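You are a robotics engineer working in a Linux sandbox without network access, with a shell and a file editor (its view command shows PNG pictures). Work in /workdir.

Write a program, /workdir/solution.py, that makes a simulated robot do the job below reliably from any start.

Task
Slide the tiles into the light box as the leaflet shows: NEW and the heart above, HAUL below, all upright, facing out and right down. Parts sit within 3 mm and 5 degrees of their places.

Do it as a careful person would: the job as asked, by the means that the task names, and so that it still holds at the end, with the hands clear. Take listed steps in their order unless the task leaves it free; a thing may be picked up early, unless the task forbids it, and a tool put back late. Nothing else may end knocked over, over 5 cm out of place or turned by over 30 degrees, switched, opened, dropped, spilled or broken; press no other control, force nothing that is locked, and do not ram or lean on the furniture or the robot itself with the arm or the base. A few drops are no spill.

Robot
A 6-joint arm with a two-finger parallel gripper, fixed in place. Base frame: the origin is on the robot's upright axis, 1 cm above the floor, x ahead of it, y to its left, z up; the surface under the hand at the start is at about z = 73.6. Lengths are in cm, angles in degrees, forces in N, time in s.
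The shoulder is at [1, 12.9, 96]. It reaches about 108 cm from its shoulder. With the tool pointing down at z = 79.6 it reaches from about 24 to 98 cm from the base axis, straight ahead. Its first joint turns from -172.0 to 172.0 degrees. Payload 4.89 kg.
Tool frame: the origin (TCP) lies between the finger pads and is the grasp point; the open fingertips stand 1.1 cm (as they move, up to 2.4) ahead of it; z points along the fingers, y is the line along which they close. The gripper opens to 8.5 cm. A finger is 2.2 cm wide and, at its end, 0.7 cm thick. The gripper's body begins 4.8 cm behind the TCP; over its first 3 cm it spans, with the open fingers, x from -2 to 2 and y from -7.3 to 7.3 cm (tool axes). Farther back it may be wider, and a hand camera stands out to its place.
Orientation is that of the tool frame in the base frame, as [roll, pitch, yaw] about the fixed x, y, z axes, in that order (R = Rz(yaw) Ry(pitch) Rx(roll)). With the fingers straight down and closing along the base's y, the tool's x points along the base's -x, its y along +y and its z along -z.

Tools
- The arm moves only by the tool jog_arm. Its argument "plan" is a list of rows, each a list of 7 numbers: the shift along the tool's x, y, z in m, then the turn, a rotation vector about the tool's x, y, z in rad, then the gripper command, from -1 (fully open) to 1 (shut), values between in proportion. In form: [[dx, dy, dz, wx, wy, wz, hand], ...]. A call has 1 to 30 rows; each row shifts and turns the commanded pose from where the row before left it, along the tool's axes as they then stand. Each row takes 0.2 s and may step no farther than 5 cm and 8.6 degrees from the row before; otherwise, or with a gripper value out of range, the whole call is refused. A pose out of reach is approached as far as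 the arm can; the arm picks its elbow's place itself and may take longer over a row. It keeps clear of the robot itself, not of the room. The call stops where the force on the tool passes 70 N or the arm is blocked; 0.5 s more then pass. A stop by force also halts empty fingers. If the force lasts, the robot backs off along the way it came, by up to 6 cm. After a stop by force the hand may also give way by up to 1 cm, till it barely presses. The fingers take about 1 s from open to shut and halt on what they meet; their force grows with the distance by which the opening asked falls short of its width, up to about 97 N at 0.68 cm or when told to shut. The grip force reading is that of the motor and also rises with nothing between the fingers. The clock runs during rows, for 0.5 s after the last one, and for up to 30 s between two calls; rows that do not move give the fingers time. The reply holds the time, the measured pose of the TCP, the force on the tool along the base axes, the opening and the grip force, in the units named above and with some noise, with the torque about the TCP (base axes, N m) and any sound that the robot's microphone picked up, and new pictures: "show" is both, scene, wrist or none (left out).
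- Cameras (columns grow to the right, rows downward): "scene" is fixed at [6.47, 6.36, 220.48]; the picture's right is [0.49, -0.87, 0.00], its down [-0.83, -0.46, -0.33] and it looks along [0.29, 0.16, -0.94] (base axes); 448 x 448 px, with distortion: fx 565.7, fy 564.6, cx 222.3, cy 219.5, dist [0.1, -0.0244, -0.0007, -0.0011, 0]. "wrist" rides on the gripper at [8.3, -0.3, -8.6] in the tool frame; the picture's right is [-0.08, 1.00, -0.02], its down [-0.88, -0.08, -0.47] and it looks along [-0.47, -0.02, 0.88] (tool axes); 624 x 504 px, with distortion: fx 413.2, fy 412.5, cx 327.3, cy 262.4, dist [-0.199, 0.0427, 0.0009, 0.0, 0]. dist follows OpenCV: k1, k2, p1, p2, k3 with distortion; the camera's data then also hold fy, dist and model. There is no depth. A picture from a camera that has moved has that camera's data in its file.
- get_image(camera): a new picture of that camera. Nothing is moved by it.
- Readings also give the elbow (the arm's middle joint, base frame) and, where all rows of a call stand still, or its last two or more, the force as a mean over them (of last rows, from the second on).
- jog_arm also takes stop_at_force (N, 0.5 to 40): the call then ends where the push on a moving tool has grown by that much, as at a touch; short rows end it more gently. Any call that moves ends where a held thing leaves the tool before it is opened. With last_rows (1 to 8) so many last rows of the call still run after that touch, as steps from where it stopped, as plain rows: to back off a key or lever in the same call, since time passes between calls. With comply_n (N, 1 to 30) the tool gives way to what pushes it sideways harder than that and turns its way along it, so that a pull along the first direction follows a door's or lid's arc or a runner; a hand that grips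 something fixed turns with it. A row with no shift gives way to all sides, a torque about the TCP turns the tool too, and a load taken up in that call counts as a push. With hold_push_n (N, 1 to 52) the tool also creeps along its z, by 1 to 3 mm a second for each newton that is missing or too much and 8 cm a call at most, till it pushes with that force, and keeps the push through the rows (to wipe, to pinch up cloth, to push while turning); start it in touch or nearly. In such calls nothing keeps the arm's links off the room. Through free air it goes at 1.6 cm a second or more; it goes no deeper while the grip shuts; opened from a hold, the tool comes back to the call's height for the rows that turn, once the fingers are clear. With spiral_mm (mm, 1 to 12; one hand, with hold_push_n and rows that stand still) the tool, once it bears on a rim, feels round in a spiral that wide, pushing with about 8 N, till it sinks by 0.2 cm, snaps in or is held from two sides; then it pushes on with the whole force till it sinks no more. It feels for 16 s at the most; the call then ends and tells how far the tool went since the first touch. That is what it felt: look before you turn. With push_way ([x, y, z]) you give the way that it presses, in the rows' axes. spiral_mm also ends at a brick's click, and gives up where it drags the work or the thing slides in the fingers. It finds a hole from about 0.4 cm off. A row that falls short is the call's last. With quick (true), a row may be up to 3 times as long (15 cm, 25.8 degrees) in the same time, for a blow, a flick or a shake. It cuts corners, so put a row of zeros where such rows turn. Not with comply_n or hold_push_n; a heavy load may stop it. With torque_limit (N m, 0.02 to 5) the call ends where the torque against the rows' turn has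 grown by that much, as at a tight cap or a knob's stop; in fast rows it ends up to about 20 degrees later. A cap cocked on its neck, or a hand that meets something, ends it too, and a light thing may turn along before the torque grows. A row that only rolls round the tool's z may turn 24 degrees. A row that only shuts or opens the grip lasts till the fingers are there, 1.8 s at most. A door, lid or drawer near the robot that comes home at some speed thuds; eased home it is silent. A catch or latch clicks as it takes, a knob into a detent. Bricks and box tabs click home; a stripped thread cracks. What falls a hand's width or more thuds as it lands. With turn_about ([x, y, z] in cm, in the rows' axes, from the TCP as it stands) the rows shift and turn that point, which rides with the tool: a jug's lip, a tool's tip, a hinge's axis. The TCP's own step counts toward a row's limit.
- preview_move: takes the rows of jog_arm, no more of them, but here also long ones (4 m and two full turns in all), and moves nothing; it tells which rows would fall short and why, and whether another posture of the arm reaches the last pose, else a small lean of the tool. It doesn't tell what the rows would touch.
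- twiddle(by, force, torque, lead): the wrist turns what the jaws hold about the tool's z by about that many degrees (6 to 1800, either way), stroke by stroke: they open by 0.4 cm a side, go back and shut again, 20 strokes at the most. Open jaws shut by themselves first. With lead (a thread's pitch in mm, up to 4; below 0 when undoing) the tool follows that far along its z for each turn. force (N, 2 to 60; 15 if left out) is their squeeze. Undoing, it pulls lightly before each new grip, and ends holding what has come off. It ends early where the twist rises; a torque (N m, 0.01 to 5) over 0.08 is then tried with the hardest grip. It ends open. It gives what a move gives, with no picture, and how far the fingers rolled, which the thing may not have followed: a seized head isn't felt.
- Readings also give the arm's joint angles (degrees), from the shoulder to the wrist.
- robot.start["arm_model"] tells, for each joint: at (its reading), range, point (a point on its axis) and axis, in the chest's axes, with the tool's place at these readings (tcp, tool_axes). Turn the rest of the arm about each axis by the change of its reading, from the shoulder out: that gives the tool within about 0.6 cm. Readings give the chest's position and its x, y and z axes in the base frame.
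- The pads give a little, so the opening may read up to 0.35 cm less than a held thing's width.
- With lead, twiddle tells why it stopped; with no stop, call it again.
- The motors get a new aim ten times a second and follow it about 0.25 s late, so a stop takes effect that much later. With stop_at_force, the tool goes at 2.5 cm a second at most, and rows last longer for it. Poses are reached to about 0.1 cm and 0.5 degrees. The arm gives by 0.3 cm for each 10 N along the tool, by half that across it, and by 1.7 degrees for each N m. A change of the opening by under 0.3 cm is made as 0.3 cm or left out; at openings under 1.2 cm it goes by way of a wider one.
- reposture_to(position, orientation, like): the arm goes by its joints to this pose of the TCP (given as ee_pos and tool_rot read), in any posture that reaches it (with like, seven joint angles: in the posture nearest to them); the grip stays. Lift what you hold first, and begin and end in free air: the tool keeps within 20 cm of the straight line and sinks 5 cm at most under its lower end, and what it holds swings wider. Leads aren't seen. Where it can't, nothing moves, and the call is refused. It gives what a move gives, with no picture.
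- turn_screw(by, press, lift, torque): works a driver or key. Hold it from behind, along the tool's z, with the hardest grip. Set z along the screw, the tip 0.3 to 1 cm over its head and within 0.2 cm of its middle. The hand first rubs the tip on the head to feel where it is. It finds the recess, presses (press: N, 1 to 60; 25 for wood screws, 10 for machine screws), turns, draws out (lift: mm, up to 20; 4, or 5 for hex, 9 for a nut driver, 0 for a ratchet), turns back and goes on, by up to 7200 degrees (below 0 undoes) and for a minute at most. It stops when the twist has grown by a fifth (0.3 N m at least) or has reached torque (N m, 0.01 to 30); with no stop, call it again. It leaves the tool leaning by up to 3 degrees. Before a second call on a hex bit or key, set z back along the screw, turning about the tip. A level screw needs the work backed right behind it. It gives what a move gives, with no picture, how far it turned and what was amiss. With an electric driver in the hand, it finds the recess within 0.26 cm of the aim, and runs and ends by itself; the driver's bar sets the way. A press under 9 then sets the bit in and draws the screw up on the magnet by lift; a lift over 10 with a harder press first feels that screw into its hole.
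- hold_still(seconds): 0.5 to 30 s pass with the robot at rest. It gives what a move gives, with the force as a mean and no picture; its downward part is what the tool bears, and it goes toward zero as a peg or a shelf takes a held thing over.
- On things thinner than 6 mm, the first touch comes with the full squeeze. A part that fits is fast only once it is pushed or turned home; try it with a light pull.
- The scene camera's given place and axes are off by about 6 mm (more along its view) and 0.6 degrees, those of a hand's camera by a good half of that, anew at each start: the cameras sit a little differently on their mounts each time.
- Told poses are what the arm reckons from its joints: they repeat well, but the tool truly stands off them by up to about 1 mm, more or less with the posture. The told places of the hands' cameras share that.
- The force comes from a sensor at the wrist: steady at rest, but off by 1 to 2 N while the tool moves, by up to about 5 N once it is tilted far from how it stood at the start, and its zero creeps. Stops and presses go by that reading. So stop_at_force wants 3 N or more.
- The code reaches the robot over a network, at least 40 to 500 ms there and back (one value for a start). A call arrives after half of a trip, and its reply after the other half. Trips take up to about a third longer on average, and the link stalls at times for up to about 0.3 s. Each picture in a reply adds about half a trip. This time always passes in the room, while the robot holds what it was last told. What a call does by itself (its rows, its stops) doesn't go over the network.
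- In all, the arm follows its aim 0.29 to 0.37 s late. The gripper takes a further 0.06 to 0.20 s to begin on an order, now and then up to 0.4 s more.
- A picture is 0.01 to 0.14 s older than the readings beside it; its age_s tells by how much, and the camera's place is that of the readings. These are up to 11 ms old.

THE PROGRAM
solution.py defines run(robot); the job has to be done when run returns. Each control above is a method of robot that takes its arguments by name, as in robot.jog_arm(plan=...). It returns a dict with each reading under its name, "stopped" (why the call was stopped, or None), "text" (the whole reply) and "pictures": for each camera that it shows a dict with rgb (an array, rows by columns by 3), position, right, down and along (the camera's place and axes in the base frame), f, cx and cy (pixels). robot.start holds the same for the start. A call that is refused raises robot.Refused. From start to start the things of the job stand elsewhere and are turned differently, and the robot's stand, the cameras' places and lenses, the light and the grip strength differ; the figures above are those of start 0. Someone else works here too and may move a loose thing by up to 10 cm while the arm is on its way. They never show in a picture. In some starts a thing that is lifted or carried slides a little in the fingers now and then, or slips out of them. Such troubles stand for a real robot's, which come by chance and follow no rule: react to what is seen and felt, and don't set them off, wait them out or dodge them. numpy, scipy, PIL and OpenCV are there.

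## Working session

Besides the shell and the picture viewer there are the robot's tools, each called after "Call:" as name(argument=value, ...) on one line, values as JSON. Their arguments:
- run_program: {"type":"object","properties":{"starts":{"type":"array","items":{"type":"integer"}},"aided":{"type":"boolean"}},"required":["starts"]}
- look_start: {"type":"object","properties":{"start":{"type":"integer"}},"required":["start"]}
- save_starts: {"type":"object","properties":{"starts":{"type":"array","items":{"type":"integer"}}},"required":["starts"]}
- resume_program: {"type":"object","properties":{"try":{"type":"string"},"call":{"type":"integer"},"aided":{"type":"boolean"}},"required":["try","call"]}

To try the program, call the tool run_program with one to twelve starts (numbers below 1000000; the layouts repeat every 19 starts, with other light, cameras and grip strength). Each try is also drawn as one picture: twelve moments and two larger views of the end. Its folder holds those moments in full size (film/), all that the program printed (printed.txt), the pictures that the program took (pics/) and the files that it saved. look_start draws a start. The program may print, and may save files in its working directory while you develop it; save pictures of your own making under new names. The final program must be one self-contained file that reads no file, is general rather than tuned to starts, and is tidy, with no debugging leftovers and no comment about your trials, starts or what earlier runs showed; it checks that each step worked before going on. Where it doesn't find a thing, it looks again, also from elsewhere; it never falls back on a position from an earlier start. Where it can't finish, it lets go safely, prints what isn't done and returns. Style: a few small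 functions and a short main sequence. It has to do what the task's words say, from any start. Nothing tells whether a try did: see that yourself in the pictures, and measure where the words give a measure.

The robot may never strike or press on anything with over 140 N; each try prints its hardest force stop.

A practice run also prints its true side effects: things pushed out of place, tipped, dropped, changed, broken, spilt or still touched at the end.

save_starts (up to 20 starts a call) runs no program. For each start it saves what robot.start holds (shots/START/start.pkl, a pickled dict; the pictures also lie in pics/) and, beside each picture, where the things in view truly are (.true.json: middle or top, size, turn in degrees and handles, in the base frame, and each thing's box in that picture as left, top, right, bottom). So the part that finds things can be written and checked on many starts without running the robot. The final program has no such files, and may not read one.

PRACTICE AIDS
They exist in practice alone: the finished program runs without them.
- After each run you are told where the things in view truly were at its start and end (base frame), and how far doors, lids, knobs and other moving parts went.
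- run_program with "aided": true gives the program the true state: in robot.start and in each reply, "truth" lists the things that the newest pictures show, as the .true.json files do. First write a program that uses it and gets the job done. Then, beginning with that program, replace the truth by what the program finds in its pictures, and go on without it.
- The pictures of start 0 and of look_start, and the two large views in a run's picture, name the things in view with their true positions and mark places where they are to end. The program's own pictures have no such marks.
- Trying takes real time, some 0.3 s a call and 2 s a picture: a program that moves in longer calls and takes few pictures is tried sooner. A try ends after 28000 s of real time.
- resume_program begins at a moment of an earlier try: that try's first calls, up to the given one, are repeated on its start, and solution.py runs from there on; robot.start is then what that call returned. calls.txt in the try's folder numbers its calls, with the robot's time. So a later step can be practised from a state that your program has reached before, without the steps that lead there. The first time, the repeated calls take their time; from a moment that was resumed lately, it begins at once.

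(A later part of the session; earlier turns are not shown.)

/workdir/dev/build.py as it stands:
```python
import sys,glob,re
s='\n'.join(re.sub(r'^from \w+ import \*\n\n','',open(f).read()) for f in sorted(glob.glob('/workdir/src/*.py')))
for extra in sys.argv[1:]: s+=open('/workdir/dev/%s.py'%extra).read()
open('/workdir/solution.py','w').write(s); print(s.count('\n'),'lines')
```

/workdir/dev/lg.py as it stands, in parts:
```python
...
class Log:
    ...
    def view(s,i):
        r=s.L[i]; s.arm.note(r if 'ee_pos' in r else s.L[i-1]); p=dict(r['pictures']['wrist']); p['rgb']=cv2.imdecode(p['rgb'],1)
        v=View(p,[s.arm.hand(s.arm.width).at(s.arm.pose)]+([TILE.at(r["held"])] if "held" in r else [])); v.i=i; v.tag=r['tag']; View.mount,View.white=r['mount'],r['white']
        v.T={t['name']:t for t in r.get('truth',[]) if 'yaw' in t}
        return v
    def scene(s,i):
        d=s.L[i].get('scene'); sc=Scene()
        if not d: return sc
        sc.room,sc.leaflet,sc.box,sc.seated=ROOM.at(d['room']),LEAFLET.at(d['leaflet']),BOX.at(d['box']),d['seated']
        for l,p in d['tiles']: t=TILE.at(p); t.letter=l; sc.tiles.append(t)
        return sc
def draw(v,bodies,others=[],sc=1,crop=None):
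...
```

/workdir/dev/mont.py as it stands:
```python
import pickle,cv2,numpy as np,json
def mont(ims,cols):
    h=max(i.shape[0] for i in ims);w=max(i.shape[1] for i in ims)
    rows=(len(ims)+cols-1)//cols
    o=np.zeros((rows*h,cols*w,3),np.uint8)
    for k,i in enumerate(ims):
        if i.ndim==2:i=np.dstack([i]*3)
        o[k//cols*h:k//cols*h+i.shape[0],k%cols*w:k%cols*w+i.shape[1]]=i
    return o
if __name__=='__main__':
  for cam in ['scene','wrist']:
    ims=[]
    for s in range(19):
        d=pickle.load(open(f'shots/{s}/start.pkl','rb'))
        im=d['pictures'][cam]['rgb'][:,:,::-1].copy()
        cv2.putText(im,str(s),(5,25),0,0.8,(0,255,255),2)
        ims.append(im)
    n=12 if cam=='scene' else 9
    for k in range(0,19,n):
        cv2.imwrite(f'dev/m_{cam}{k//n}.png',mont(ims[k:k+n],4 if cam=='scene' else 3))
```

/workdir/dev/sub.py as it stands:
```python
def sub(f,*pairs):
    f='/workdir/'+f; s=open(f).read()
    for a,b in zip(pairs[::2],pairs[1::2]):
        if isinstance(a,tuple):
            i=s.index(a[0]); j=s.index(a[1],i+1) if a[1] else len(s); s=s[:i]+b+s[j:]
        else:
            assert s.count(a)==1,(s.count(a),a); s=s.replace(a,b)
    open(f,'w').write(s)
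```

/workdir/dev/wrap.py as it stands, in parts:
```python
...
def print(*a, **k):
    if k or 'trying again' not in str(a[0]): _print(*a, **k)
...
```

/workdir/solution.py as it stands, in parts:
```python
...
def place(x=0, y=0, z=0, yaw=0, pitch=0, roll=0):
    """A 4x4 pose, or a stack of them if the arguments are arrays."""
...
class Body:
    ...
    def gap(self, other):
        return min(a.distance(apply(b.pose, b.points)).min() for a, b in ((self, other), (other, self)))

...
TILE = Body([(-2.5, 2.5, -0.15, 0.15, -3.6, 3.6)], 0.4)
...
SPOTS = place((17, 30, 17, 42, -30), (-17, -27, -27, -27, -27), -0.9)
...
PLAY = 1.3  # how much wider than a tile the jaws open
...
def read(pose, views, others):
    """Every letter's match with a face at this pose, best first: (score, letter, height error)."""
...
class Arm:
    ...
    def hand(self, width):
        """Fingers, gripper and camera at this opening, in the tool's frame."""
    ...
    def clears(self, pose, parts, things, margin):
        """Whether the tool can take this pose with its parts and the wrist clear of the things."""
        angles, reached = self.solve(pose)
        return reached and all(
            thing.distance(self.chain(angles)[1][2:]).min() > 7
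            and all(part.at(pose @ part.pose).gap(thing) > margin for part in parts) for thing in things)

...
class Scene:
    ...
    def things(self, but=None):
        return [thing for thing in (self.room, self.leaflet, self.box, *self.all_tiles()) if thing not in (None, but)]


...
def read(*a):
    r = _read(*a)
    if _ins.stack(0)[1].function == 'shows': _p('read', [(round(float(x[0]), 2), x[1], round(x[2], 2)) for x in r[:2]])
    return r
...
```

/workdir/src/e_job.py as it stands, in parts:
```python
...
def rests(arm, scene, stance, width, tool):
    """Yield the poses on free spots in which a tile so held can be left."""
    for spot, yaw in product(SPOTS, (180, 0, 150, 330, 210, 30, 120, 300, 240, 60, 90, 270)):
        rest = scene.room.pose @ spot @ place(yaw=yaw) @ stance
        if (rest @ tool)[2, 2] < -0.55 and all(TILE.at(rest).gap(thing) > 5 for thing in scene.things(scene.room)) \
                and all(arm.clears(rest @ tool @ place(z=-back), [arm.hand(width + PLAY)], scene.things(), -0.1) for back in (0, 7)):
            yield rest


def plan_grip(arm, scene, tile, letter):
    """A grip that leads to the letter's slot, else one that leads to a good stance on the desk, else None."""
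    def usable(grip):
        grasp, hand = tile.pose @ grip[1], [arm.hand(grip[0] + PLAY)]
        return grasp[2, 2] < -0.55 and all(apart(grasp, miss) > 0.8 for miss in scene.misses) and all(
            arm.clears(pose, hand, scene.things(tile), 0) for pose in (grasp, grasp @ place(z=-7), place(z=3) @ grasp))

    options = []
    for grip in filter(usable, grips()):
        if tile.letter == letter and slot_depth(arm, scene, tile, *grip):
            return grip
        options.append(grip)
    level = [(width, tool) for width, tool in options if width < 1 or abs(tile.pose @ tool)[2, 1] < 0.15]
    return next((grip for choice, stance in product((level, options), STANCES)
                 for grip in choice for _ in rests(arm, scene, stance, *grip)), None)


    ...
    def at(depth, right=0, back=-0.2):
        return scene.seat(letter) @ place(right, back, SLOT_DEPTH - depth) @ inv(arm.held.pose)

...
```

```bash
cd /workdir/dev && python3 - <<'E'
from sub import sub
sub('src/e_job.py',
('    for spot, yaw in product(SPOTS', 'def plan_grip'),
'''    hand = [arm.hand(width + PLAY)]
    for spot, yaw in product(SPOTS, (180, 0, 150, 330, 210, 30, 120, 300, 240, 60, 90, 270)):
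        rest = scene.room.pose @ spot @ place(yaw=yaw) @ stance
        if (rest @ tool)[2, 2] < -0.55 and all(TILE.at(rest).gap(thing) > 5 for thing in scene.things(scene.room)) \\
                and all(arm.clears(rest @ tool @ place(z=-back), hand, scene.things(), -0.1) for back in (0, 7)):
            yield rest


''')
E
cd ..; python3 dev/build.py wrap drop; python3 -c "import ast;ast.parse(open('solution.py').read())"
```

```text
1097 lines
```

Call:
run_program(starts=[3003,3007,3014,3021,3026,3039,3040,3049,3057,3071], aided=true)

```text
start 3003: the program ran to its end; ended at 1391 s after 592 calls; force stops 0; side effects: none; picture: runs/023_start3003/film.png
truly, at the start (base frame, cm): light box middle [53.3, 23.3, 82.2], turned -47.0 degrees; letter n tile middle [85.5, -9.3, 78.5], turned 129.0 degrees; letter e tile middle [28.8, 49.6, 78.5], turned -51.0 degrees; letter w tile middle [35.4, 55.0, 78.5], turned 129.0 degrees; heart tile middle [96.5, -9.6, 78.5], turned -53.0 degrees; letter h tile middle [45.5, 42.6, 78.5], turned 129.0 degrees; letter a tile middle [31.3, 42.5, 78.5], turned -34.0 degrees; letter l tile middle [80.0, -6.1, 78.5], turned -43.0 degrees; title sign leaflet middle [52.7, 52.4, 88.2], turned -51.0 degrees; letter o tile middle [40.4, 48.8, 78.5], turned -51.0 degrees; pink backdrop board middle [66.1, 24.6, 75.1], turned -51.0 degrees
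truly, at the end (base frame, cm): light box middle [53.0, 23.4, 82.2], turned -48.0 degrees; letter n tile middle [48.1, 30.5, 87.9], turned -48.0 degrees; letter e tile middle [51.9, 26.3, 87.9], turned -48.0 degrees; letter w tile middle [55.7, 21.9, 87.9], turned -48.0 degrees; heart tile middle [59.5, 17.8, 87.9], turned -48.0 degrees; letter h tile middle [44.3, 27.2, 80.7], turned -48.0 degrees; letter a tile middle [48.2, 22.9, 80.7], turned -48.0 degrees; letter u tile middle [52.0, 18.7, 80.7], turned -48.0 degrees; letter l tile middle [55.7, 14.4, 80.7], turned -48.0 degrees; pink backdrop board middle [66.1, 24.6, 75.1], turned -51.0 degrees; title sign leaflet middle [52.7, 52.4, 88.2], turned -51.0 degrees; letter o tile middle [40.4, 48.8, 78.5], turned -51.0 degrees
All tiles are seated.
t 1390.6 calls 593 cpu 379 MB 460 ['N', 'E', 'W', 'heart', 'H', 'A', 'U', 'L']

start 3007: the program ran to its end; ended at 910 s after 374 calls; force stops 0; side effects: none; picture: runs/023_start3007/film.png
truly, at the start (base frame, cm): light box middle [48.1, 42.4, 82.4], turned -37.0 degrees; letter n tile middle [97.9, 14.5, 78.7], turned -45.0 degrees; letter e tile middle [84.9, 25.8, 78.7], turned 136.0 degrees; letter w tile middle [25.7, 68.1, 78.7], turned 142.0 degrees; heart tile middle [26.2, 56.3, 78.7], turned 138.0 degrees; letter h tile middle [84.1, 13.4, 78.7], turned -50.0 degrees; letter a tile middle [38.5, 59.5, 78.7], turned 138.0 degrees; letter u tile middle [80.1, 19.8, 78.7], turned 138.0 degrees; letter l tile middle [20.9, 63.8, 78.7], turned 138.0 degrees; white carton right bottom flap middle [51.6, 41.1, 148.2], turned to -0.0 degrees (shut 90.0, open 0.0); white carton back bottom flap middle [50.7, 41.4, 148.9],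 turned to 0.0 degrees (shut 90.0, open 0.0); white carton front bottom flap middle [37.0, 53.6, 147.9], turned to 0.0 degrees (shut 90.0, open 0.0); white carton left bottom flap middle [36.6, 54.4, 148.6], turned to 0.0 degrees (shut 90.0, open 0.0); pink backdrop board middle [61.6, 45.0, 75.4], turned -42.0 degrees; title sign leaflet middle [44.1, 70.3, 88.4], turned -42.0 degrees
truly, at the end (base frame, cm): light box middle [48.1, 42.4, 82.4], turned -37.0 degrees; letter n tile middle [41.9, 48.4, 88.1], turned -37.0 degrees; letter e tile middle [46.4, 45.0, 88.1], turned -37.0 degrees; letter w tile middle [51.0, 41.5, 88.1], turned -37.0 degrees; heart tile middle [55.5, 38.0, 88.1], turned -37.0 degrees; letter h tile middle [38.8, 44.4, 80.9], turned -37.0 degrees; letter a tile middle [43.4, 41.0, 80.9], turned -37.0 degrees; letter u tile middle [48.0, 37.5, 80.9], turned -37.0 degrees; letter l tile middle [52.5, 34.0, 80.9], turned -37.0 degrees; pink backdrop board middle [61.6, 44.9, 75.4], turned -42.0 degrees; title sign leaflet middle [44.1, 70.3, 88.4], turned -42.0 degrees; letter o tile middle [32.2, 65.1, 78.7], turned -42.0 degrees
truly, parts that move: white carton right bottom flap turns from 90 (shut) to 0 (open) degrees: -0 at the start, -0 to -0 on the way, -0 at the end; white carton back bottom flap turns from 90 (shut) to 0 (open) degrees: 0 at the start, 0 to 0 on the way, 0 at the end; white carton front bottom flap turns from 90 (shut) to 0 (open) degrees: 0 at the start, 0 to 0 on the way, 0 at the end; white carton left bottom flap turns from 90 (shut) to 0 (open) degrees: 0 at the start, 0 to 0 on the way, 0 at the end; top sink unit drawer slides from 0 (shut) to 475 (open) mm: 0 at the start, 0 to 0 on the way, 0 at the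 end
All tiles are seated.
t 910.3 calls 375 cpu 185 MB 393 ['N', 'E', 'W', 'heart', 'H', 'A', 'U', 'L']

start 3014: the program ran to its end; ended at 1425 s after 625 calls; force stops 0; side effects: none; picture: runs/023_start3014/film.png
truly, at the start (base frame, cm): light box middle [42.3, 38.5, 82.7], turned -38.0 degrees; letter n tile middle [17.4, 66.7, 79.0], turned -41.0 degrees; letter e tile middle [27.9, 54.7, 79.0], turned 134.0 degrees; letter w tile middle [77.9, 22.6, 79.0], turned -43.0 degrees; heart tile middle [17.9, 55.1, 79.0], turned 139.0 degrees; letter h tile middle [11.9, 60.3, 79.0], turned 139.0 degrees; letter a tile middle [77.8, 11.9, 79.0], turned -41.0 degrees; letter u tile middle [90.4, 14.3, 79.0], turned -41.0 degrees; letter l tile middle [71.7, 17.2, 79.0], turned 139.0 degrees; pink backdrop board middle [52.9, 42.0, 75.6], turned -41.0 degrees; title sign leaflet middle [35.0, 67.2, 88.6], turned -41.0 degrees; white carton right bottom flap middle [43.4, 39.3, 148.5], turned to -0.0 degrees (shut 90.0, open 0.0); white carton back bottom flap middle [42.5, 39.6, 149.2], turned to 0.0 degrees (shut 90.0, open 0.0)
truly, at the end (base frame, cm): light box middle [42.3, 38.5, 82.7], turned -38.0 degrees; letter n tile middle [36.2, 44.5, 88.4], turned -38.0 degrees; letter e tile middle [40.6, 41.1, 88.4], turned -38.0 degrees; letter w tile middle [45.2, 37.5, 88.4], turned -38.0 degrees; heart tile middle [49.7, 34.1, 88.4], turned -38.0 degrees; letter h tile middle [33.1, 40.5, 81.2], turned -38.0 degrees; letter a tile middle [37.6, 37.1, 81.2], turned -38.0 degrees; letter u tile middle [42.1, 33.6, 81.2], turned -38.0 degrees; letter l tile middle [46.7, 30.1, 81.2], turned -38.0 degrees; pink backdrop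 board middle [52.9, 42.0, 75.6], turned -41.0 degrees; title sign leaflet middle [35.0, 67.2, 88.6], turned -41.0 degrees; letter o tile middle [23.5, 61.5, 79.0], turned -41.0 degrees
truly, parts that move: white carton right bottom flap turns from 90 (shut) to 0 (open) degrees: -0 at the start, -0 to -0 on the way, -0 at the end; white carton back bottom flap turns from 90 (shut) to 0 (open) degrees: 0 at the start, 0 to 0 on the way, 0 at the end; white carton front bottom flap turns from 90 (shut) to 0 (open) degrees: 0 at the start, 0 to 0 on the way, 0 at the end; white carton left bottom flap turns from 90 (shut) to 0 (open) degrees: 0 at the start, 0 to 0 on the way, 0 at the end; second sink unit drawer slides from 0 (shut) to 475 (open) mm: 0 at the start, 0 to 0 on the way, 0 at the end; third sink unit drawer slides from 0 (shut) to 475 (open) mm: 0 at the start, 0 to 0 on the way, 0 at the end
All tiles are seated.
t 1425.2 calls 626 cpu 358 MB 433 ['N', 'E', 'W', 'heart', 'H', 'A', 'U', 'L']

start 3021: the program ran to its end; ended at 980 s after 418 calls; force stops 0; side effects: none; picture: runs/023_start3021/film.png
truly, at the start (base frame, cm): light box middle [50.0, 36.2, 81.7], turned -35.0 degrees; letter n tile middle [86.4, 5.2, 78.0], turned 136.0 degrees; letter e tile middle [80.7, 10.8, 78.0], turned -44.0 degrees; letter w tile middle [99.1, 6.7, 78.0], turned 136.0 degrees; heart tile middle [39.1, 50.6, 78.0], turned -28.0 degrees; letter h tile middle [29.7, 63.7, 78.0], turned -44.0 degrees; letter a tile middle [23.7, 57.6, 78.0], turned -44.0 degrees; letter u tile middle [29.4, 52.0, 78.0], turned -44.0 degrees; letter l tile middle [86.0, 15.6, 78.0], turned -52.0 degrees; letter o tile middle [35.4, 58.1, 78.0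], turned -44.0 degrees; title sign leaflet middle [47.2, 63.0, 87.7], turned -44.0 degrees
truly, at the end (base frame, cm): light box middle [50.0, 36.2, 81.7], turned -35.0 degrees; letter n tile middle [43.5, 42.0, 87.4], turned -35.0 degrees; letter e tile middle [48.2, 38.7, 87.4], turned -35.0 degrees; letter w tile middle [52.9, 35.4, 87.4], turned -35.0 degrees; heart tile middle [57.6, 32.1, 87.4], turned -35.0 degrees; letter h tile middle [40.6, 37.9, 80.2], turned -35.0 degrees; letter a tile middle [45.3, 34.6, 80.2], turned -35.0 degrees; letter u tile middle [49.9, 31.3, 80.2], turned -35.0 degrees; letter l tile middle [54.6, 27.9, 80.2], turned -35.0 degrees; pink backdrop board middle [63.5, 36.8, 74.7], turned -44.0 degrees; title sign leaflet middle [47.2, 63.0, 87.7], turned -44.0 degrees; letter o tile middle [35.4, 58.1, 78.0], turned -44.0 degrees
All tiles are seated.
t 979.4 calls 419 cpu 190 MB 362 ['N', 'E', 'W', 'heart', 'H', 'A', 'U', 'L']

start 3026: the program ran to its end; ended at 985 s after 441 calls; force stops 0; side effects: none; picture: runs/023_start3026/film.png
truly, at the start (base frame, cm): light box middle [48.1, 42.4, 82.4], turned -37.0 degrees; letter n tile middle [97.9, 14.5, 78.7], turned -45.0 degrees; letter w tile middle [25.7, 68.1, 78.7], turned 142.0 degrees; heart tile middle [26.2, 56.3, 78.7], turned 138.0 degrees; letter h tile middle [84.1, 13.4, 78.7], turned -50.0 degrees; letter a tile middle [38.5, 59.5, 78.7], turned 138.0 degrees; letter u tile middle [80.1, 19.8, 78.7], turned 138.0 degrees; letter l tile middle [20.9, 63.8, 78.7], turned 138.0 degrees; letter o tile middle [32.5, 64.8, 78.7], turned -42.0 degrees; title sign leaflet middle [44.1, 70.3, 88.4], turned -42.0 degrees
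truly, at the end (base frame, cm): light box middle [48.1, 42.4, 82.4], turned -37.0 degrees; letter n tile middle [42.0, 48.4, 88.1], turned -37.0 degrees; letter e tile middle [46.5, 45.0, 88.1], turned -37.0 degrees; letter w tile middle [51.0, 41.5, 88.1], turned -37.0 degrees; heart tile middle [55.6, 38.1, 88.1], turned -37.0 degrees; letter h tile middle [38.9, 44.4, 80.9], turned -37.0 degrees; letter a tile middle [43.4, 41.0, 80.9], turned -37.0 degrees; letter u tile middle [48.0, 37.5, 80.9], turned -37.0 degrees; letter l tile middle [52.5, 34.1, 80.9], turned -37.0 degrees; pink backdrop board middle [61.6, 45.0, 75.4], turned -42.0 degrees; letter o tile middle [32.5, 64.8, 78.7], turned -42.0 degrees; title sign leaflet middle [44.1, 70.3, 88.4], turned -42.0 degrees
All tiles are seated.
t 985.4 calls 442 cpu 219 MB 374 ['N', 'E', 'W', 'heart', 'H', 'A', 'U', 'L']

start 3039: the program ran to its end; ended at 2926 s after 1204 calls; force stops 0; side effects: sign board was pushed out of place; picture: runs/023_start3039/film.png
truly, at the start (base frame, cm): light box middle [40.2, 35.1, 82.9], turned -49.0 degrees; letter n tile middle [75.2, 28.1, 79.3], turned -39.0 degrees; letter e tile middle [11.7, 66.1, 79.3], turned 135.0 degrees; letter w tile middle [87.4, 15.9, 79.3], turned 146.0 degrees; heart tile middle [8.3, 60.6, 79.3], turned 141.0 degrees; letter h tile middle [69.0, 20.3, 79.3], turned -39.0 degrees; letter a tile middle [75.2, 15.3, 79.3], turned 141.0 degrees; letter u tile middle [13.8, 56.2, 79.3], turned 141.0 degrees; letter l tile middle [25.3, 57.8, 79.3], turned 141.0 degrees; letter o tile middle [19.1, 62.8, 79.3], turned -39.0 degrees; title sign leaflet middle [30.3, 68.9, 89.0], turned -39.0 degrees
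truly, at the end (base frame, cm): light box middle [30.8, 32.6, 83.1], turned -52.0 degrees; letter n tile middle [26.4, 39.9, 88.9], turned -52.0 degrees; letter e tile middle [29.9, 35.4, 88.8], turned -52.0 degrees; letter w tile middle [71.6, 6.7, 77.8], turned 134.0 degrees; heart tile middle [36.8, 26.4, 88.8], turned -53.0 degrees; letter h tile middle [60.9, 23.1, 75.0], turned -131.0 degrees; letter a tile middle [43.3, -0.7, 75.0], turned 133.0 degrees; letter u tile middle [29.4, 27.9, 81.6], turned -52.0 degrees; letter l tile middle [32.8, 23.4, 81.6], turned -52.0 degrees; pink backdrop board middle [42.1, 39.8, 76.2], turned -46.0 degrees; title sign leaflet middle [23.7, 69.2, 89.1], turned -46.0 degrees; letter o tile middle [9.0, 67.9, 79.4], turned -46.0 degrees
FAIL W could not be fitted
FAIL H could not be fitted
FAIL A could not be fitted
Not done: W, H, A
t 2926.3 calls 1205 cpu 759 MB 561 ['N', 'E', 'heart', 'U', 'L']

start 3040: the program ran to its end; ended at 1711 s after 581 calls; force stops 0; side effects: none; picture: runs/023_start3040/film.png
truly, at the start (base frame, cm): light box middle [50.0, 36.2, 81.7], turned -35.0 degrees; letter n tile middle [86.4, 5.2, 78.0], turned 136.0 degrees; letter e tile middle [80.7, 10.8, 78.0], turned -44.0 degrees; letter w tile middle [99.1, 6.7, 78.0], turned 136.0 degrees; heart tile middle [39.1, 50.6, 78.0], turned -28.0 degrees; letter h tile middle [29.7, 63.7, 78.0], turned -44.0 degrees; letter a tile middle [23.7, 57.6, 78.0], turned -44.0 degrees; letter u tile middle [29.4, 52.0, 78.0], turned -44.0 degrees; letter l tile middle [86.0, 15.6, 78.0], turned -52.0 degrees; letter o tile middle [35.4, 58.1, 78.0], turned -44.0 degrees; title sign leaflet middle [47.2, 63.0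, 87.7], turned -44.0 degrees; lipstick box middle [25.1, 58.3, 148.9], turned -48.0 degrees
truly, at the end (base frame, cm): light box middle [50.0, 36.2, 81.7], turned -35.0 degrees; letter n tile middle [43.5, 42.0, 87.4], turned -35.0 degrees; letter e tile middle [48.2, 38.7, 87.4], turned -35.0 degrees; letter w tile middle [52.9, 35.4, 87.4], turned -35.0 degrees; heart tile middle [57.5, 32.1, 87.4], turned -36.0 degrees; letter h tile middle [40.6, 37.9, 80.2], turned -35.0 degrees; letter a tile middle [45.3, 34.6, 80.2], turned -35.0 degrees; letter u tile middle [50.0, 31.3, 80.2], turned -36.0 degrees; letter l tile middle [54.6, 27.9, 80.2], turned -35.0 degrees; pink backdrop board middle [63.5, 36.8, 74.7], turned -44.0 degrees; title sign leaflet middle [47.2, 63.0, 87.7], turned -44.0 degrees; letter o tile middle [35.4, 58.1, 78.0], turned -44.0 degrees
All tiles are seated.
t 1710.8 calls 582 cpu 499 MB 421 ['N', 'E', 'W', 'heart', 'H', 'A', 'U', 'L']

start 3049: the program ran to its end; ended at 1044 s after 430 calls; force stops 0; side effects: none; picture: runs/023_start3049/film.png
truly, at the start (base frame, cm): light box middle [47.7, 37.3, 83.0], turned -46.0 degrees; letter n tile middle [95.0, 6.4, 79.3], turned 126.0 degrees; letter e tile middle [30.4, 68.6, 79.3], turned 130.0 degrees; letter w tile middle [81.0, 4.7, 79.3], turned 130.0 degrees; heart tile middle [40.7, 56.3, 79.3], turned 130.0 degrees; letter h tile middle [75.9, 10.8, 79.3], turned 130.0 degrees; letter a tile middle [29.0, 57.0, 79.3], turned 130.0 degrees; letter u tile middle [23.9, 63.2, 79.3], turned 130.0 degrees; letter l tile middle [81.5, 16.0, 79.3], turned 129.0 degrees; white carton right bottom flap middle [51.6, 37.7, 148.8], turned to -0.0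 degrees (shut 90.0, open 0.0); white carton back bottom flap middle [50.8, 38.1, 149.5], turned to 0.0 degrees (shut 90.0, open 0.0)
truly, at the end (base frame, cm): light box middle [47.7, 37.3, 83.0], turned -46.0 degrees; letter n tile middle [42.5, 44.2, 88.7], turned -46.0 degrees; letter e tile middle [46.5, 40.1, 88.7], turned -46.0 degrees; letter w tile middle [50.4, 35.9, 88.7], turned -46.0 degrees; heart tile middle [54.3, 31.9, 88.7], turned -46.0 degrees; letter h tile middle [38.9, 40.7, 81.5], turned -46.0 degrees; letter a tile middle [42.9, 36.6, 81.5], turned -46.0 degrees; letter u tile middle [46.8, 32.5, 81.5], turned -46.0 degrees; letter l tile middle [50.7, 28.3, 81.5], turned -46.0 degrees; pink backdrop board middle [61.4, 38.4, 75.9], turned -50.0 degrees; title sign leaflet middle [47.8, 66.1, 88.9], turned -50.0 degrees; letter o tile middle [35.5, 62.4, 79.3], turned -50.0 degrees
truly, parts that move: white carton right bottom flap turns from 90 (shut) to 0 (open) degrees: -0 at the start, -0 to -0 on the way, -0 at the end; white carton back bottom flap turns from 90 (shut) to 0 (open) degrees: 0 at the start, 0 to 0 on the way, 0 at the end; white carton front bottom flap turns from 90 (shut) to 0 (open) degrees: 0 at the start, 0 to 0 on the way, 0 at the end; white carton left bottom flap turns from 90 (shut) to 0 (open) degrees: 0 at the start, 0 to 0 on the way, 0 at the end
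All tiles are seated.
t 1044.1 calls 431 cpu 329 MB 404 ['N', 'E', 'W', 'heart', 'H', 'A', 'U', 'L']

start 3057: the program ran to its end; ended at 1361 s after 583 calls; force stops 0; side effects: none; picture: runs/023_start3057/film.png
truly, at the start (base frame, cm): light box middle [58.2, 42.2, 81.6], turned -126.0 degrees; letter n tile middle [28.7, 78.7, 78.1], turned 138.0 degrees; letter e tile middle [23.0, 72.4, 78.1], turned 138.0 degrees; letter w tile middle [88.8, 35.6, 78.1], turned 138.0 degrees; heart tile middle [87.0, 21.3, 78.1], turned -44.0 degrees; letter h tile middle [100.7, 25.0, 78.1], turned -42.0 degrees; letter a tile middle [82.1, 28.2, 78.1], turned 138.0 degrees; letter u tile middle [29.0, 67.0, 78.1], turned -42.0 degrees; letter l tile middle [40.6, 68.0, 78.1], turned -42.0 degrees
truly, at the end (base frame, cm): light box middle [58.0, 42.1, 81.6], turned -126.0 degrees; letter n tile middle [63.8, 48.4, 87.5], turned -126.0 degrees; letter e tile middle [60.5, 43.7, 87.4], turned -126.0 degrees; letter w tile middle [57.1, 39.2, 87.3], turned -126.0 degrees; heart tile middle [53.8, 34.5, 87.2], turned -126.0 degrees; letter h tile middle [59.8, 51.4, 80.3], turned -126.0 degrees; letter a tile middle [56.4, 46.8, 80.2], turned -126.0 degrees; letter u tile middle [53.1, 42.1, 80.1], turned -126.0 degrees; letter l tile middle [49.7, 37.4, 80.0], turned -126.0 degrees; pink backdrop board middle [63.8, 53.4, 74.7], turned -42.0 degrees; title sign leaflet middle [46.3, 78.8, 87.7], turned -42.0 degrees; letter o tile middle [34.7, 73.4, 78.1], turned -42.0 degrees
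truly, parts that move: white carton right bottom flap turns from 90 (shut) to 0 (open) degrees: -0 at the start, -0 to -0 on the way, -0 at the end; white carton back bottom flap turns from 90 (shut) to 0 (open) degrees: 0 at the start, 0 to 0 on the way, 0 at the end; white carton front bottom flap turns from 90 (shut) to 0 (open) degrees: 0 at the start, 0 to 0 on the way, 0 at the end; white carton left bottom flap turns from 90 (shut) to 0 (open) degrees: 0 at the start, 0 to 0 on the way, 0 at the end; top sink unit drawer slides from 0 (shut) to 475 (open) mm: 0 at the start, 0 to 0 on the way, 0 at the end
All tiles are seated.
t 1361.4 calls 584 cpu 349 MB 497 ['N', 'E', 'W', 'heart', 'H', 'A', 'U', 'L']

start 3071: the program ran to its end; ended at 859 s after 374 calls; force stops 0; side effects: none; picture: runs/023_start3071/film.png
truly, at the start (base frame, cm): light box middle [42.3, 38.5, 82.7], turned -38.0 degrees; letter n tile middle [17.4, 66.7, 79.0], turned -41.0 degrees; letter e tile middle [27.9, 54.7, 79.0], turned 134.0 degrees; letter w tile middle [78.0, 22.6, 79.0], turned -43.0 degrees; heart tile middle [17.9, 55.1, 79.0], turned 139.0 degrees; letter h tile middle [11.9, 60.3, 79.0], turned 139.0 degrees; letter a tile middle [77.8, 11.9, 79.0], turned -41.0 degrees; letter u tile middle [90.4, 14.2, 79.0], turned -41.0 degrees; letter l tile middle [71.7, 17.1, 79.0], turned 139.0 degrees; title sign leaflet middle [35.0, 67.1, 88.6], turned -41.0 degrees; letter o tile middle [23.5, 61.5, 79.0], turned -41.0 degrees; pink backdrop board middle [52.9, 42.0, 75.6], turned -41.0 degrees
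truly, at the end (base frame, cm): light box middle [42.3, 38.5, 82.7], turned -38.0 degrees; letter n tile middle [36.1, 44.5, 88.4], turned -38.0 degrees; letter e tile middle [40.7, 41.0, 88.4], turned -38.0 degrees; letter w tile middle [45.2, 37.5, 88.4], turned -38.0 degrees; heart tile middle [49.7, 34.0, 88.4], turned -38.0 degrees; letter h tile middle [33.0, 40.6, 81.2], turned -38.0 degrees; letter a tile middle [37.6, 37.1, 81.2], turned -38.0 degrees; letter u tile middle [42.1, 33.6, 81.2], turned -38.0 degrees; letter l tile middle [46.6, 30.0, 81.2], turned -38.0 degrees; pink backdrop board middle [52.9, 42.0, 75.6], turned -41.0 degrees; title sign leaflet middle [35.0, 67.1, 88.6], turned -41.0 degrees; letter o tile middle [23.5, 61.5, 79.0], turned -41.0 degrees
All tiles are seated.
t 858.5 calls 375 cpu 259 MB 516 ['N', 'E', 'W', 'heart', 'H', 'A', 'U', 'L']
```

```bash
cd /workdir/dev && export OMP_NUM_THREADS=1 && cat > m5.py <<'E'
from lg import *
G=Log(sys.argv[1]); last=None
for i in G.pics:
    for t in G.L[i]['truth']:
        if t['name']=='pink backdrop board':
            if last is None or norm(np.subtract(t['centre'],last))>.15: print(i,t['centre'],t['yaw'],G.L[i]['tag']); last=t['centre']
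E
python3 m5.py 023_start3039; grep -E "SETBACK|INJECT|plan_|FAIL| survey \(" ../runs/023_start3039/trace.txt | cut -c1-210 | head -24
```

```text
9 [49.2, 44.5, 76.0] -39.0 survey/sweep/picture
324 [50.0, 43.4, 76.0] -39.0 locate/look_round/look/picture
343 [49.9, 43.2, 76.0] -39.0 locate/look_round/look/picture
375 [49.3, 43.3, 76.0] -40.0 locate/look_round/look/picture
405 [42.1, 39.7, 76.2] -46.0 locate/look_round/look/picture
  59.0   28 survey (array([ -1.3 , -12.87,  -0.14,  -0.14,   0.55, -10.37]), array([-30.04,  -2.38,   0.59, -30.  ,  -0.19,  -0.33]), array([0.04, 0.13, 0.08]), '') [74s]
 138.3   46 plan_grip N [30.43  3.52  3.6  -0.    0.    0.09] True 0.3 [ 0.  0. -1.] [-1.  0. -0.] [0s]
 201.5   78 plan_grip E [-42.83  -6.53   3.62  -0.     0.   174.11] True 0.3 [ 0.  0. -1.] [-1.  0. -0.] [0s]
 269.8  111 plan_grip W [  47.59    1.55    3.59   -0.      0.   -174.81] True 0.3 [-0.  0. -1.] [ 1. -0. -0.] [0s]
 285.9  120 INJECT
 291.1  123 SETBACK the tile is not in the fingers
 339.8  141 plan_grip W [ 48.55  -1.47   0.36 -86.27  -0.55 179.92] False 5 [ 0.  1. -0.] [-0.  0.  1.] [2s]
 362.2  153 SETBACK the tile is not in the fingers
 422.8  171 plan_grip W [  49.26   -1.59    0.46  -88.24   -2.46 -179.82] False 5 [ 0.    0.71 -0.71] [-0.    0.71  0.71] [2s]
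 445.6  183 SETBACK the tile is not in the fingers
 507.8  201 plan_grip W [ 49.02  -2.53   0.16 -90.    -0.   179.32] True 5 [ 0.    0.71 -0.71] [-0.   -0.71 -0.71] [0s]
 536.8  214 SETBACK the tile is not in the fingers
 604.8  233 plan_grip W [ 49.62  -2.38   0.42 -87.55  -4.52 179.17] True 5 [ 0.    0.71 -0.71] [-0.    0.71  0.71] [0s]
 624.9  245 SETBACK the tile is not in the fingers
 683.9  263 plan_grip W [ 49.9   -2.17   0.49 -87.67  -6.68 179.25] False 7.2 [-0.21  0.98 -0.  ] [0.98 0.21 0.  ] [2s]
 698.4  271 SETBACK the fingers met something
 709.2  277 plan_grip W [ 49.9   -2.19   0.5  -87.71  -6.73 179.17] False 7.2 [-0.42  0.91 -0.  ] [0.91 0.42 0.  ] [2s]
 723.4  285 SETBACK the fingers met something
 734.2  291 plan_grip None [2s]
 734.2  291 plan_drag (array([ 49.9 ,  -2.24,   0.55, -87.88,  -6.93, 179.17]), array([  49.9 ,   -2.24,    0.55, -180.  ,    0.  , -141.46]), array([-6.,  0.,  0.])) [9s]
 769.9  302 plan_grip None [2s]
 769.9  302 plan_drag (array([ 49.51,  -2.25,   0.12, -90.  ,  -0.  , 179.44]), array([ 49.51,  -2.25,   0.11, 180.  ,   0.  , -96.46]), array([-6.,  0.,  0.])) [8s]
 856.6  325 plan_grip W [ 45.43  -2.25   0.15 -90.    -0.   179.99] True 5 [ 0.    0.71 -0.71] [-0.   -0.71 -0.71] [0s]
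 882.4  337 SETBACK the tile is not in the fingers
```

```bash
cd /workdir/dev && export OMP_NUM_THREADS=1 && awk '($2>=141 && $2<=153)||($2>=203 && $2<=214)||($2>=291 && $2<=307)||($2>=327 && $2<=405)' ../runs/023_start3039/trace.txt | grep -vE "PIC|measure|look|choose|picture" | cut -c1-200 | sed 's/   */ /g'
```

```text
 339.8 141 plan_grip W [ 48.55 -1.47 0.36 -86.27 -0.55 179.92] False 5 [ 0. 1. -0.] [-0. 0. 1.] [2s]
 344.0 141 pick/jaws/go 2 [82.0, 13.54, 91.68] [-172.7, 11.9, -151.7] [-0.5, 0.0, -0.9] 6.33 
 346.2 142 pick/travel 7 [85.38, 11.83, 84.77] [179.5, -3.7, -128.3] [-0.2, 0.2, 0.1] 6.33 
 349.0 145 pick/go 3 [85.13, 11.79, 81.21] [-179.7, -3.6, -128.4] [-0.1, 0.6, 0.0] 6.33 
 350.1 146 pick/trim/go 2 [85.14, 11.78, 81.22] [-179.7, -3.6, -128.4] [-0.1, 0.6, 0.1] 6.33 
 353.4 147 pick/go 13 [85.07, 11.54, 77.71] [-179.7, -3.6, -128.4] [-0.3, 0.4, 0.6] 6.33 
 355.1 148 pick/jaws/go 2 [85.02, 11.62, 77.9] [-179.9, -3.1, -128.8] [-4.7, -0.5, 4.2] 5.0 
 356.8 149 pick/go 5 [85.0, 11.69, 80.52] [-179.2, -3.4, -128.8] [-2.6, 2.9, -18.1] 5.0 
 359.0 150 put_down 18 [78.19, 9.6, 91.77] [-179.5, -2.6, -128.7] [0.0, 0.5, 0.0] 4.55 stopped in row 6: the held thing left the tool; th 
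 360.5 151 put_down/let_go/jaws/go 2 [78.21, 9.61, 91.74] [-179.6, -2.7, -128.7] [-0.1, 0.2, 0.3] 5.88 
 362.2 152 put_down/let_go/go 5 [78.27, 9.82, 99.75] [-179.6, -2.7, -128.7] [-0.2, 0.1, -0.4] 5.88 
 362.2 153 SETBACK the tile is not in the fingers
 521.3 203 pick/travel 16 [81.97, 7.08, 82.56] [-179.9, -44.9, 50.8] [-1.0, 0.0, -0.9] 6.33 
 524.0 206 pick/go 3 [83.47, 9.06, 80.02] [-179.8, -44.9, 50.8] [-0.9, -0.4, -1.0] 6.33 
 525.1 207 pick/trim/go 2 [83.47, 8.93, 80.03] [179.6, -45.3, 51.1] [-0.9, 0.0, -0.9] 6.33 
 528.5 208 pick/go 13 [84.99, 10.72, 77.77] [179.8, -45.3, 51.1] [-1.5, 0.2, -0.3] 6.33 stopped in row 13: the force on the tool changed b 
 530.2 209 pick/jaws/go 2 [84.92, 10.7, 77.98] [-180.0, -45.4, 51.0] [-4.6, -0.3, 3.6] 5.0 
 532.0 210 pick/go 5 [84.94, 10.78, 80.66] [179.9, -45.0, 51.1] [-3.0, 2.1, -18.7] 5.0 
 533.8 211 insert/travel 30 [84.94, 10.67, 97.96] [179.7, -45.3, 51.1] [-0.8, 0.2, -1.3] 4.55 stopped in row 5: the held thing left the tool; th 
 535.1 212 insert/travel/let_go/jaws/go 2 [84.94, 10.67, 97.95] [179.7, -45.3, 51.0] [-0.7, 0.4, -1.4] 5.85 
 536.8 213 insert/travel/let_go/go 5 [82.23, 7.4, 104.16] [179.7, -45.3, 51.0] [-0.8, -0.1, -1.2] 5.85 
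 536.8 214 SETBACK the tile is not in the fingers
 734.2 291 plan_grip None [2s]
 734.2 291 plan_drag (array([ 49.9 , -2.24, 0.55, -87.88, -6.93, 179.17]), array([ 49.9 , -2.24, 0.55, -180. , 0. , -141.46]), array([-6., 0., 0.])) [9s]
 747.0 291 drag/jaws/go 2 [80.86, 11.68, 91.19] [-171.3, 17.5, -151.9] [-0.5, -0.4, -0.4] 0.0 
 749.2 292 drag/travel 7 [86.68, 11.57, 81.26] [-179.8, 0.1, 179.8] [0.0, -0.1, -0.3] 0.0 
 755.5 293 drag/go 30 [86.78, 11.61, 78.85] [-179.8, 0.1, 179.9] [0.1, 0.3, 1.2] 0.0 stopped in row 28: the force on the tool changed b 
 758.5 294 drag/go 29 [85.08, 12.88, 78.44] [-179.7, 0.2, 179.9] [-1.3, 0.5, 3.9] 0.0 stopped in row 13: the force on the tool changed b 
 760.2 295 drag/go 5 [82.06, 15.32, 85.33] [180.0, 0.3, 179.8] [-0.5, 0.0, -0.6] 0.0 
 769.9 302 plan_grip None [2s]
 769.9 302 plan_drag (array([ 49.51, -2.25, 0.12, -90. , -0. , 179.44]), array([ 49.51, -2.25, 0.11, 180. , 0. , -96.46]), array([-6., 0., 0.])) [8s]
 782.7 302 drag/jaws/go 2 [80.92, 11.7, 91.27] [-171.2, 17.9, -151.7] [-0.5, -0.5, -0.2] 0.0 
 784.7 303 drag/travel 6 [86.49, 11.86, 80.81] [-179.8, 0.2, -135.2] [-0.2, 0.1, -0.3] 0.0 
 790.9 304 drag/go 30 [86.47, 11.87, 78.41] [-179.8, 0.2, -135.2] [0.2, 0.2, 0.4] 0.0 stopped in row 28: the force on the tool changed b 
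 797.4 305 drag/go 29 [82.01, 15.53, 78.41] [-179.6, 0.3, -135.3] [1.1, -1.0, 5.7] 0.0 
 799.1 306 drag/go 5 [81.79, 15.63, 84.6] [179.4, -0.2, -134.8] [0.0, -0.1, -0.5] 0.0 
 868.2 329 pick/go 3 [80.82, 11.46, 79.7] [-179.4, -44.9, 51.3] [-1.1, 0.3, -0.9] 6.33 
 869.3 330 pick/trim/go 2 [80.79, 11.33, 80.01] [179.7, -44.9, 51.0] [-0.9, 0.2, -1.4] 6.33 
 872.6 331 pick/go 13 [82.28, 13.08, 77.78] [179.8, -44.9, 50.9] [-1.3, 0.3, 0.0] 6.33 stopped in row 13: the force on the tool changed b 
 874.4 332 pick/jaws/go 2 [82.23, 13.06, 78.01] [-180.0, -45.0, 50.9] [-4.2, -0.1, 3.6] 5.0 
 876.0 333 pick/go 5 [82.23, 13.15, 80.66] [179.9, -44.7, 50.9] [-2.8, 2.1, -19.4] 5.0 
 879.1 334 insert/travel 30 [78.75, 14.96, 103.75] [179.7, -36.9, 66.2] [-0.6, 0.5, -0.8] 4.55 stopped in row 11: the held thing left the tool; t 
 880.6 335 insert/travel/let_go/jaws/go 2 [78.78, 14.96, 103.73] [179.8, -36.9, 66.1] [-0.5, 0.3, -1.1] 5.85 
 882.4 336 insert/travel/let_go/go 5 [77.22, 11.66, 110.53] [179.8, -36.9, 66.1] [-0.3, 0.5, -1.5] 5.85 
 882.4 337 SETBACK the tile is not in the fingers
 949.0 356 plan_grip W [ 45.64 -2.41 0.77 -88.6 -12.53 179.2 ] True 5 [ 0. 0.71 -0.71] [-0. -0.71 -0.71] [0s]
 951.4 356 pick/jaws/go 2 [77.46, 14.3, 91.63] [-171.6, 17.9, -151.7] [-0.4, -0.5, -0.2] 6.33 
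 959.0 357 pick/travel 30 [61.65, 6.78, 103.73] [-180.0, -0.1, 58.2] [-0.1, 0.4, -0.3] 6.33 
 962.9 358 pick/travel 16 [80.53, 8.46, 83.12] [-162.9, -42.4, 39.0] [-0.8, 0.3, -0.9] 6.33 
 965.8 361 pick/go 3 [81.62, 10.64, 80.67] [-162.3, -42.6, 38.6] [-1.0, 0.1, -0.7] 6.33 
 966.9 362 pick/trim/go 2 [81.61, 10.52, 80.67] [-162.6, -43.1, 38.8] [-0.9, 0.2, -1.1] 6.33 
 970.0 363 pick/go 13 [82.59, 12.53, 78.51] [-162.8, -43.1, 38.9] [-0.7, 1.1, 0.4] 6.33 stopped in row 13: the force on the tool changed b 
 971.5 364 pick/jaws/go 2 [82.54, 12.44, 78.6] [-162.5, -43.1, 38.9] [-4.4, 0.4, 1.7] 5.0 
 973.3 365 pick/go 5 [82.55, 12.57, 81.38] [-163.1, -42.9, 39.3] [-2.7, 2.1, -19.3] 5.0 
 976.4 366 insert/travel 30 [78.38, 14.79, 103.82] [-166.6, -34.1, 60.2] [-0.6, 0.2, -0.8] 4.75 stopped in row 11: the held thing left the tool; t 
 977.9 367 insert/travel/let_go/jaws/go 2 [78.37, 14.79, 103.81] [-166.5, -33.9, 60.3] [-0.1, 0.2, -0.8] 6.05 
 979.5 368 insert/travel/let_go/go 5 [77.9, 11.25, 110.7] [-166.5, -33.9, 60.3] [-0.3, 0.4, -1.1] 6.05 
 979.5 369 SETBACK the tile is not in the fingers
1044.8 388 plan_grip W [ 45.33 -3.01 1.39 -88.93 -24.75 178.93] False 7.2 [-0.71 0.71 -0. ] [-0.71 -0.71 0. ] [3s]
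1049.1 388 pick/jaws/go 2 [76.86, 13.94, 92.22] [-171.4, 17.9, -151.5] [-0.4, -0.2, -0.5] 8.53 
1054.1 389 pick/travel 21 [79.75, 16.5, 85.8] [178.5, -20.2, -38.8] [-0.9, -0.6, -0.2] 8.53 
1056.9 392 pick/go 3 [80.66, 15.59, 82.49] [178.9, -19.9, -39.0] [-0.4, -0.1, 0.4] 8.53 
1058.0 393 pick/trim/go 2 [80.65, 15.58, 82.48] [179.7, -19.8, -38.7] [-0.7, -0.4, 0.1] 8.53 
1061.3 394 pick/go 13 [81.64, 14.84, 79.27] [179.7, -19.8, -38.7] [-0.5, -0.1, 0.2] 8.53 
1063.0 395 pick/jaws/go 2 [81.59, 14.77, 79.28] [179.6, -19.9, -38.8] [-1.0, -0.9, 1.4] 7.2 
1064.7 396 pick/go 5 [81.59, 14.6, 81.25] [179.4, -19.4, -38.6] [5.0, -5.1, -17.5] 7.2 
1067.7 397 put_down 18 [61.66, 8.35, 91.66] [-180.0, -38.2, -38.5] [-0.9, -0.6, 0.1] 6.85 stopped in row 10: the held thing left the tool; t 
1069.0 398 put_down/let_go/jaws/go 2 [61.67, 8.34, 91.68] [-180.0, -38.3, -38.6] [-0.8, -0.3, 0.2] 8.2 
1070.7 399 put_down/let_go/go 5 [58.75, 10.65, 98.38] [-180.0, -38.3, -38.5] [-0.8, -0.7, -0.6] 8.2 
1070.7 400 SETBACK the tile is not in the fingers
```

```bash
cd /workdir/dev && export OMP_NUM_THREADS=1 && cat > m6.py <<'E'
from lg import *
G=Log(sys.argv[1]); ims=[]
for i in G.pics:
    if any(int(a.split('-')[0])<=i<=int(a.split('-')[-1]) for a in sys.argv[3].split(',')):
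        v=G.view(i); t=v.T.get(sys.argv[2])
        if t: print(i,t['centre'],t['yaw'],t['tilt'],v.T.get('pink backdrop board',{}).get('centre'),v.T.get('letter t tile',{}).get('centre')); ims.append(draw(v,[],[],1,(np.array(t['centre']),300)))
cv2.imwrite('a.png',mont(ims,5))
E
python3 m6.py 023_start3039 'letter w tile' 108-110,125-140,144,205,297,308; awk '($2>=117 && $2<=123)' ../runs/023_start3039/trace.txt | cut -c1-200
```

```text
110 [87.4, 15.9, 79.3] 146.0 0 None [81.5, 10.3, 79.3]
125 [86.2, 12.9, 76.1] 141.0 87 None [81.5, 10.3, 79.3]
128 [86.2, 12.9, 76.1] 141.0 87 None [81.5, 10.3, 79.3]
131 [86.2, 12.9, 76.1] 141.0 87 None [81.5, 10.3, 79.3]
134 [86.2, 12.9, 76.1] 141.0 87 None [81.5, 10.3, 79.3]
137 [86.2, 12.9, 76.1] 141.0 87 None [81.5, 10.3, 79.3]
140 [86.2, 12.9, 76.1] 141.0 87 None [81.5, 10.3, 79.3]
144 [86.2, 12.9, 76.1] 141.0 87 None [81.5, 10.3, 79.3]
205 [86.0, 11.8, 75.9] 141.0 90 None [85.4, 2.5, 75.9]
 282.5  117       pick/go 13 [87.42, 16.08, 83.37] [-179.9, 0.0, 146.0] [-0.2, 0.1, 0.2] 1.6   
 284.2  118       pick/jaws/go 2 [87.42, 16.08, 83.37] [-179.9, 0.0, 146.0] [-0.3, 0.1, 0.1] 0.28   
 285.9  119       pick/go 5 [87.41, 16.09, 86.3] [-179.9, 0.0, 146.0] [-0.4, 0.3, -0.4] 0.28   
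 285.9  120 INJECT
 287.5  120       insert/travel 3 [87.42, 16.11, 96.74] [-179.8, -0.1, 146.0] [-0.5, 0.3, -0.3] 1.27 injected  
 289.4  121       insert/travel/let_go/jaws/go 2 [87.4, 16.11, 96.79] [-179.8, -0.1, 146.0] [-0.5, 0.4, 0.0] 2.6   
 291.1  122       insert/travel/let_go/go 5 [87.41, 16.11, 104.76] [-179.8, -0.1, 146.0] [-0.3, 0.1, -0.3] 2.6   
 291.1  123 SETBACK the tile is not in the fingers
 291.1  123 choose ('W', 'W') [0s]
 296.0  123       locate/look_round/look 18 [85.17, 14.18, 95.23] [-173.9, 6.1, -91.7] [-0.1, 0.6, -0.2] 8.53   
```

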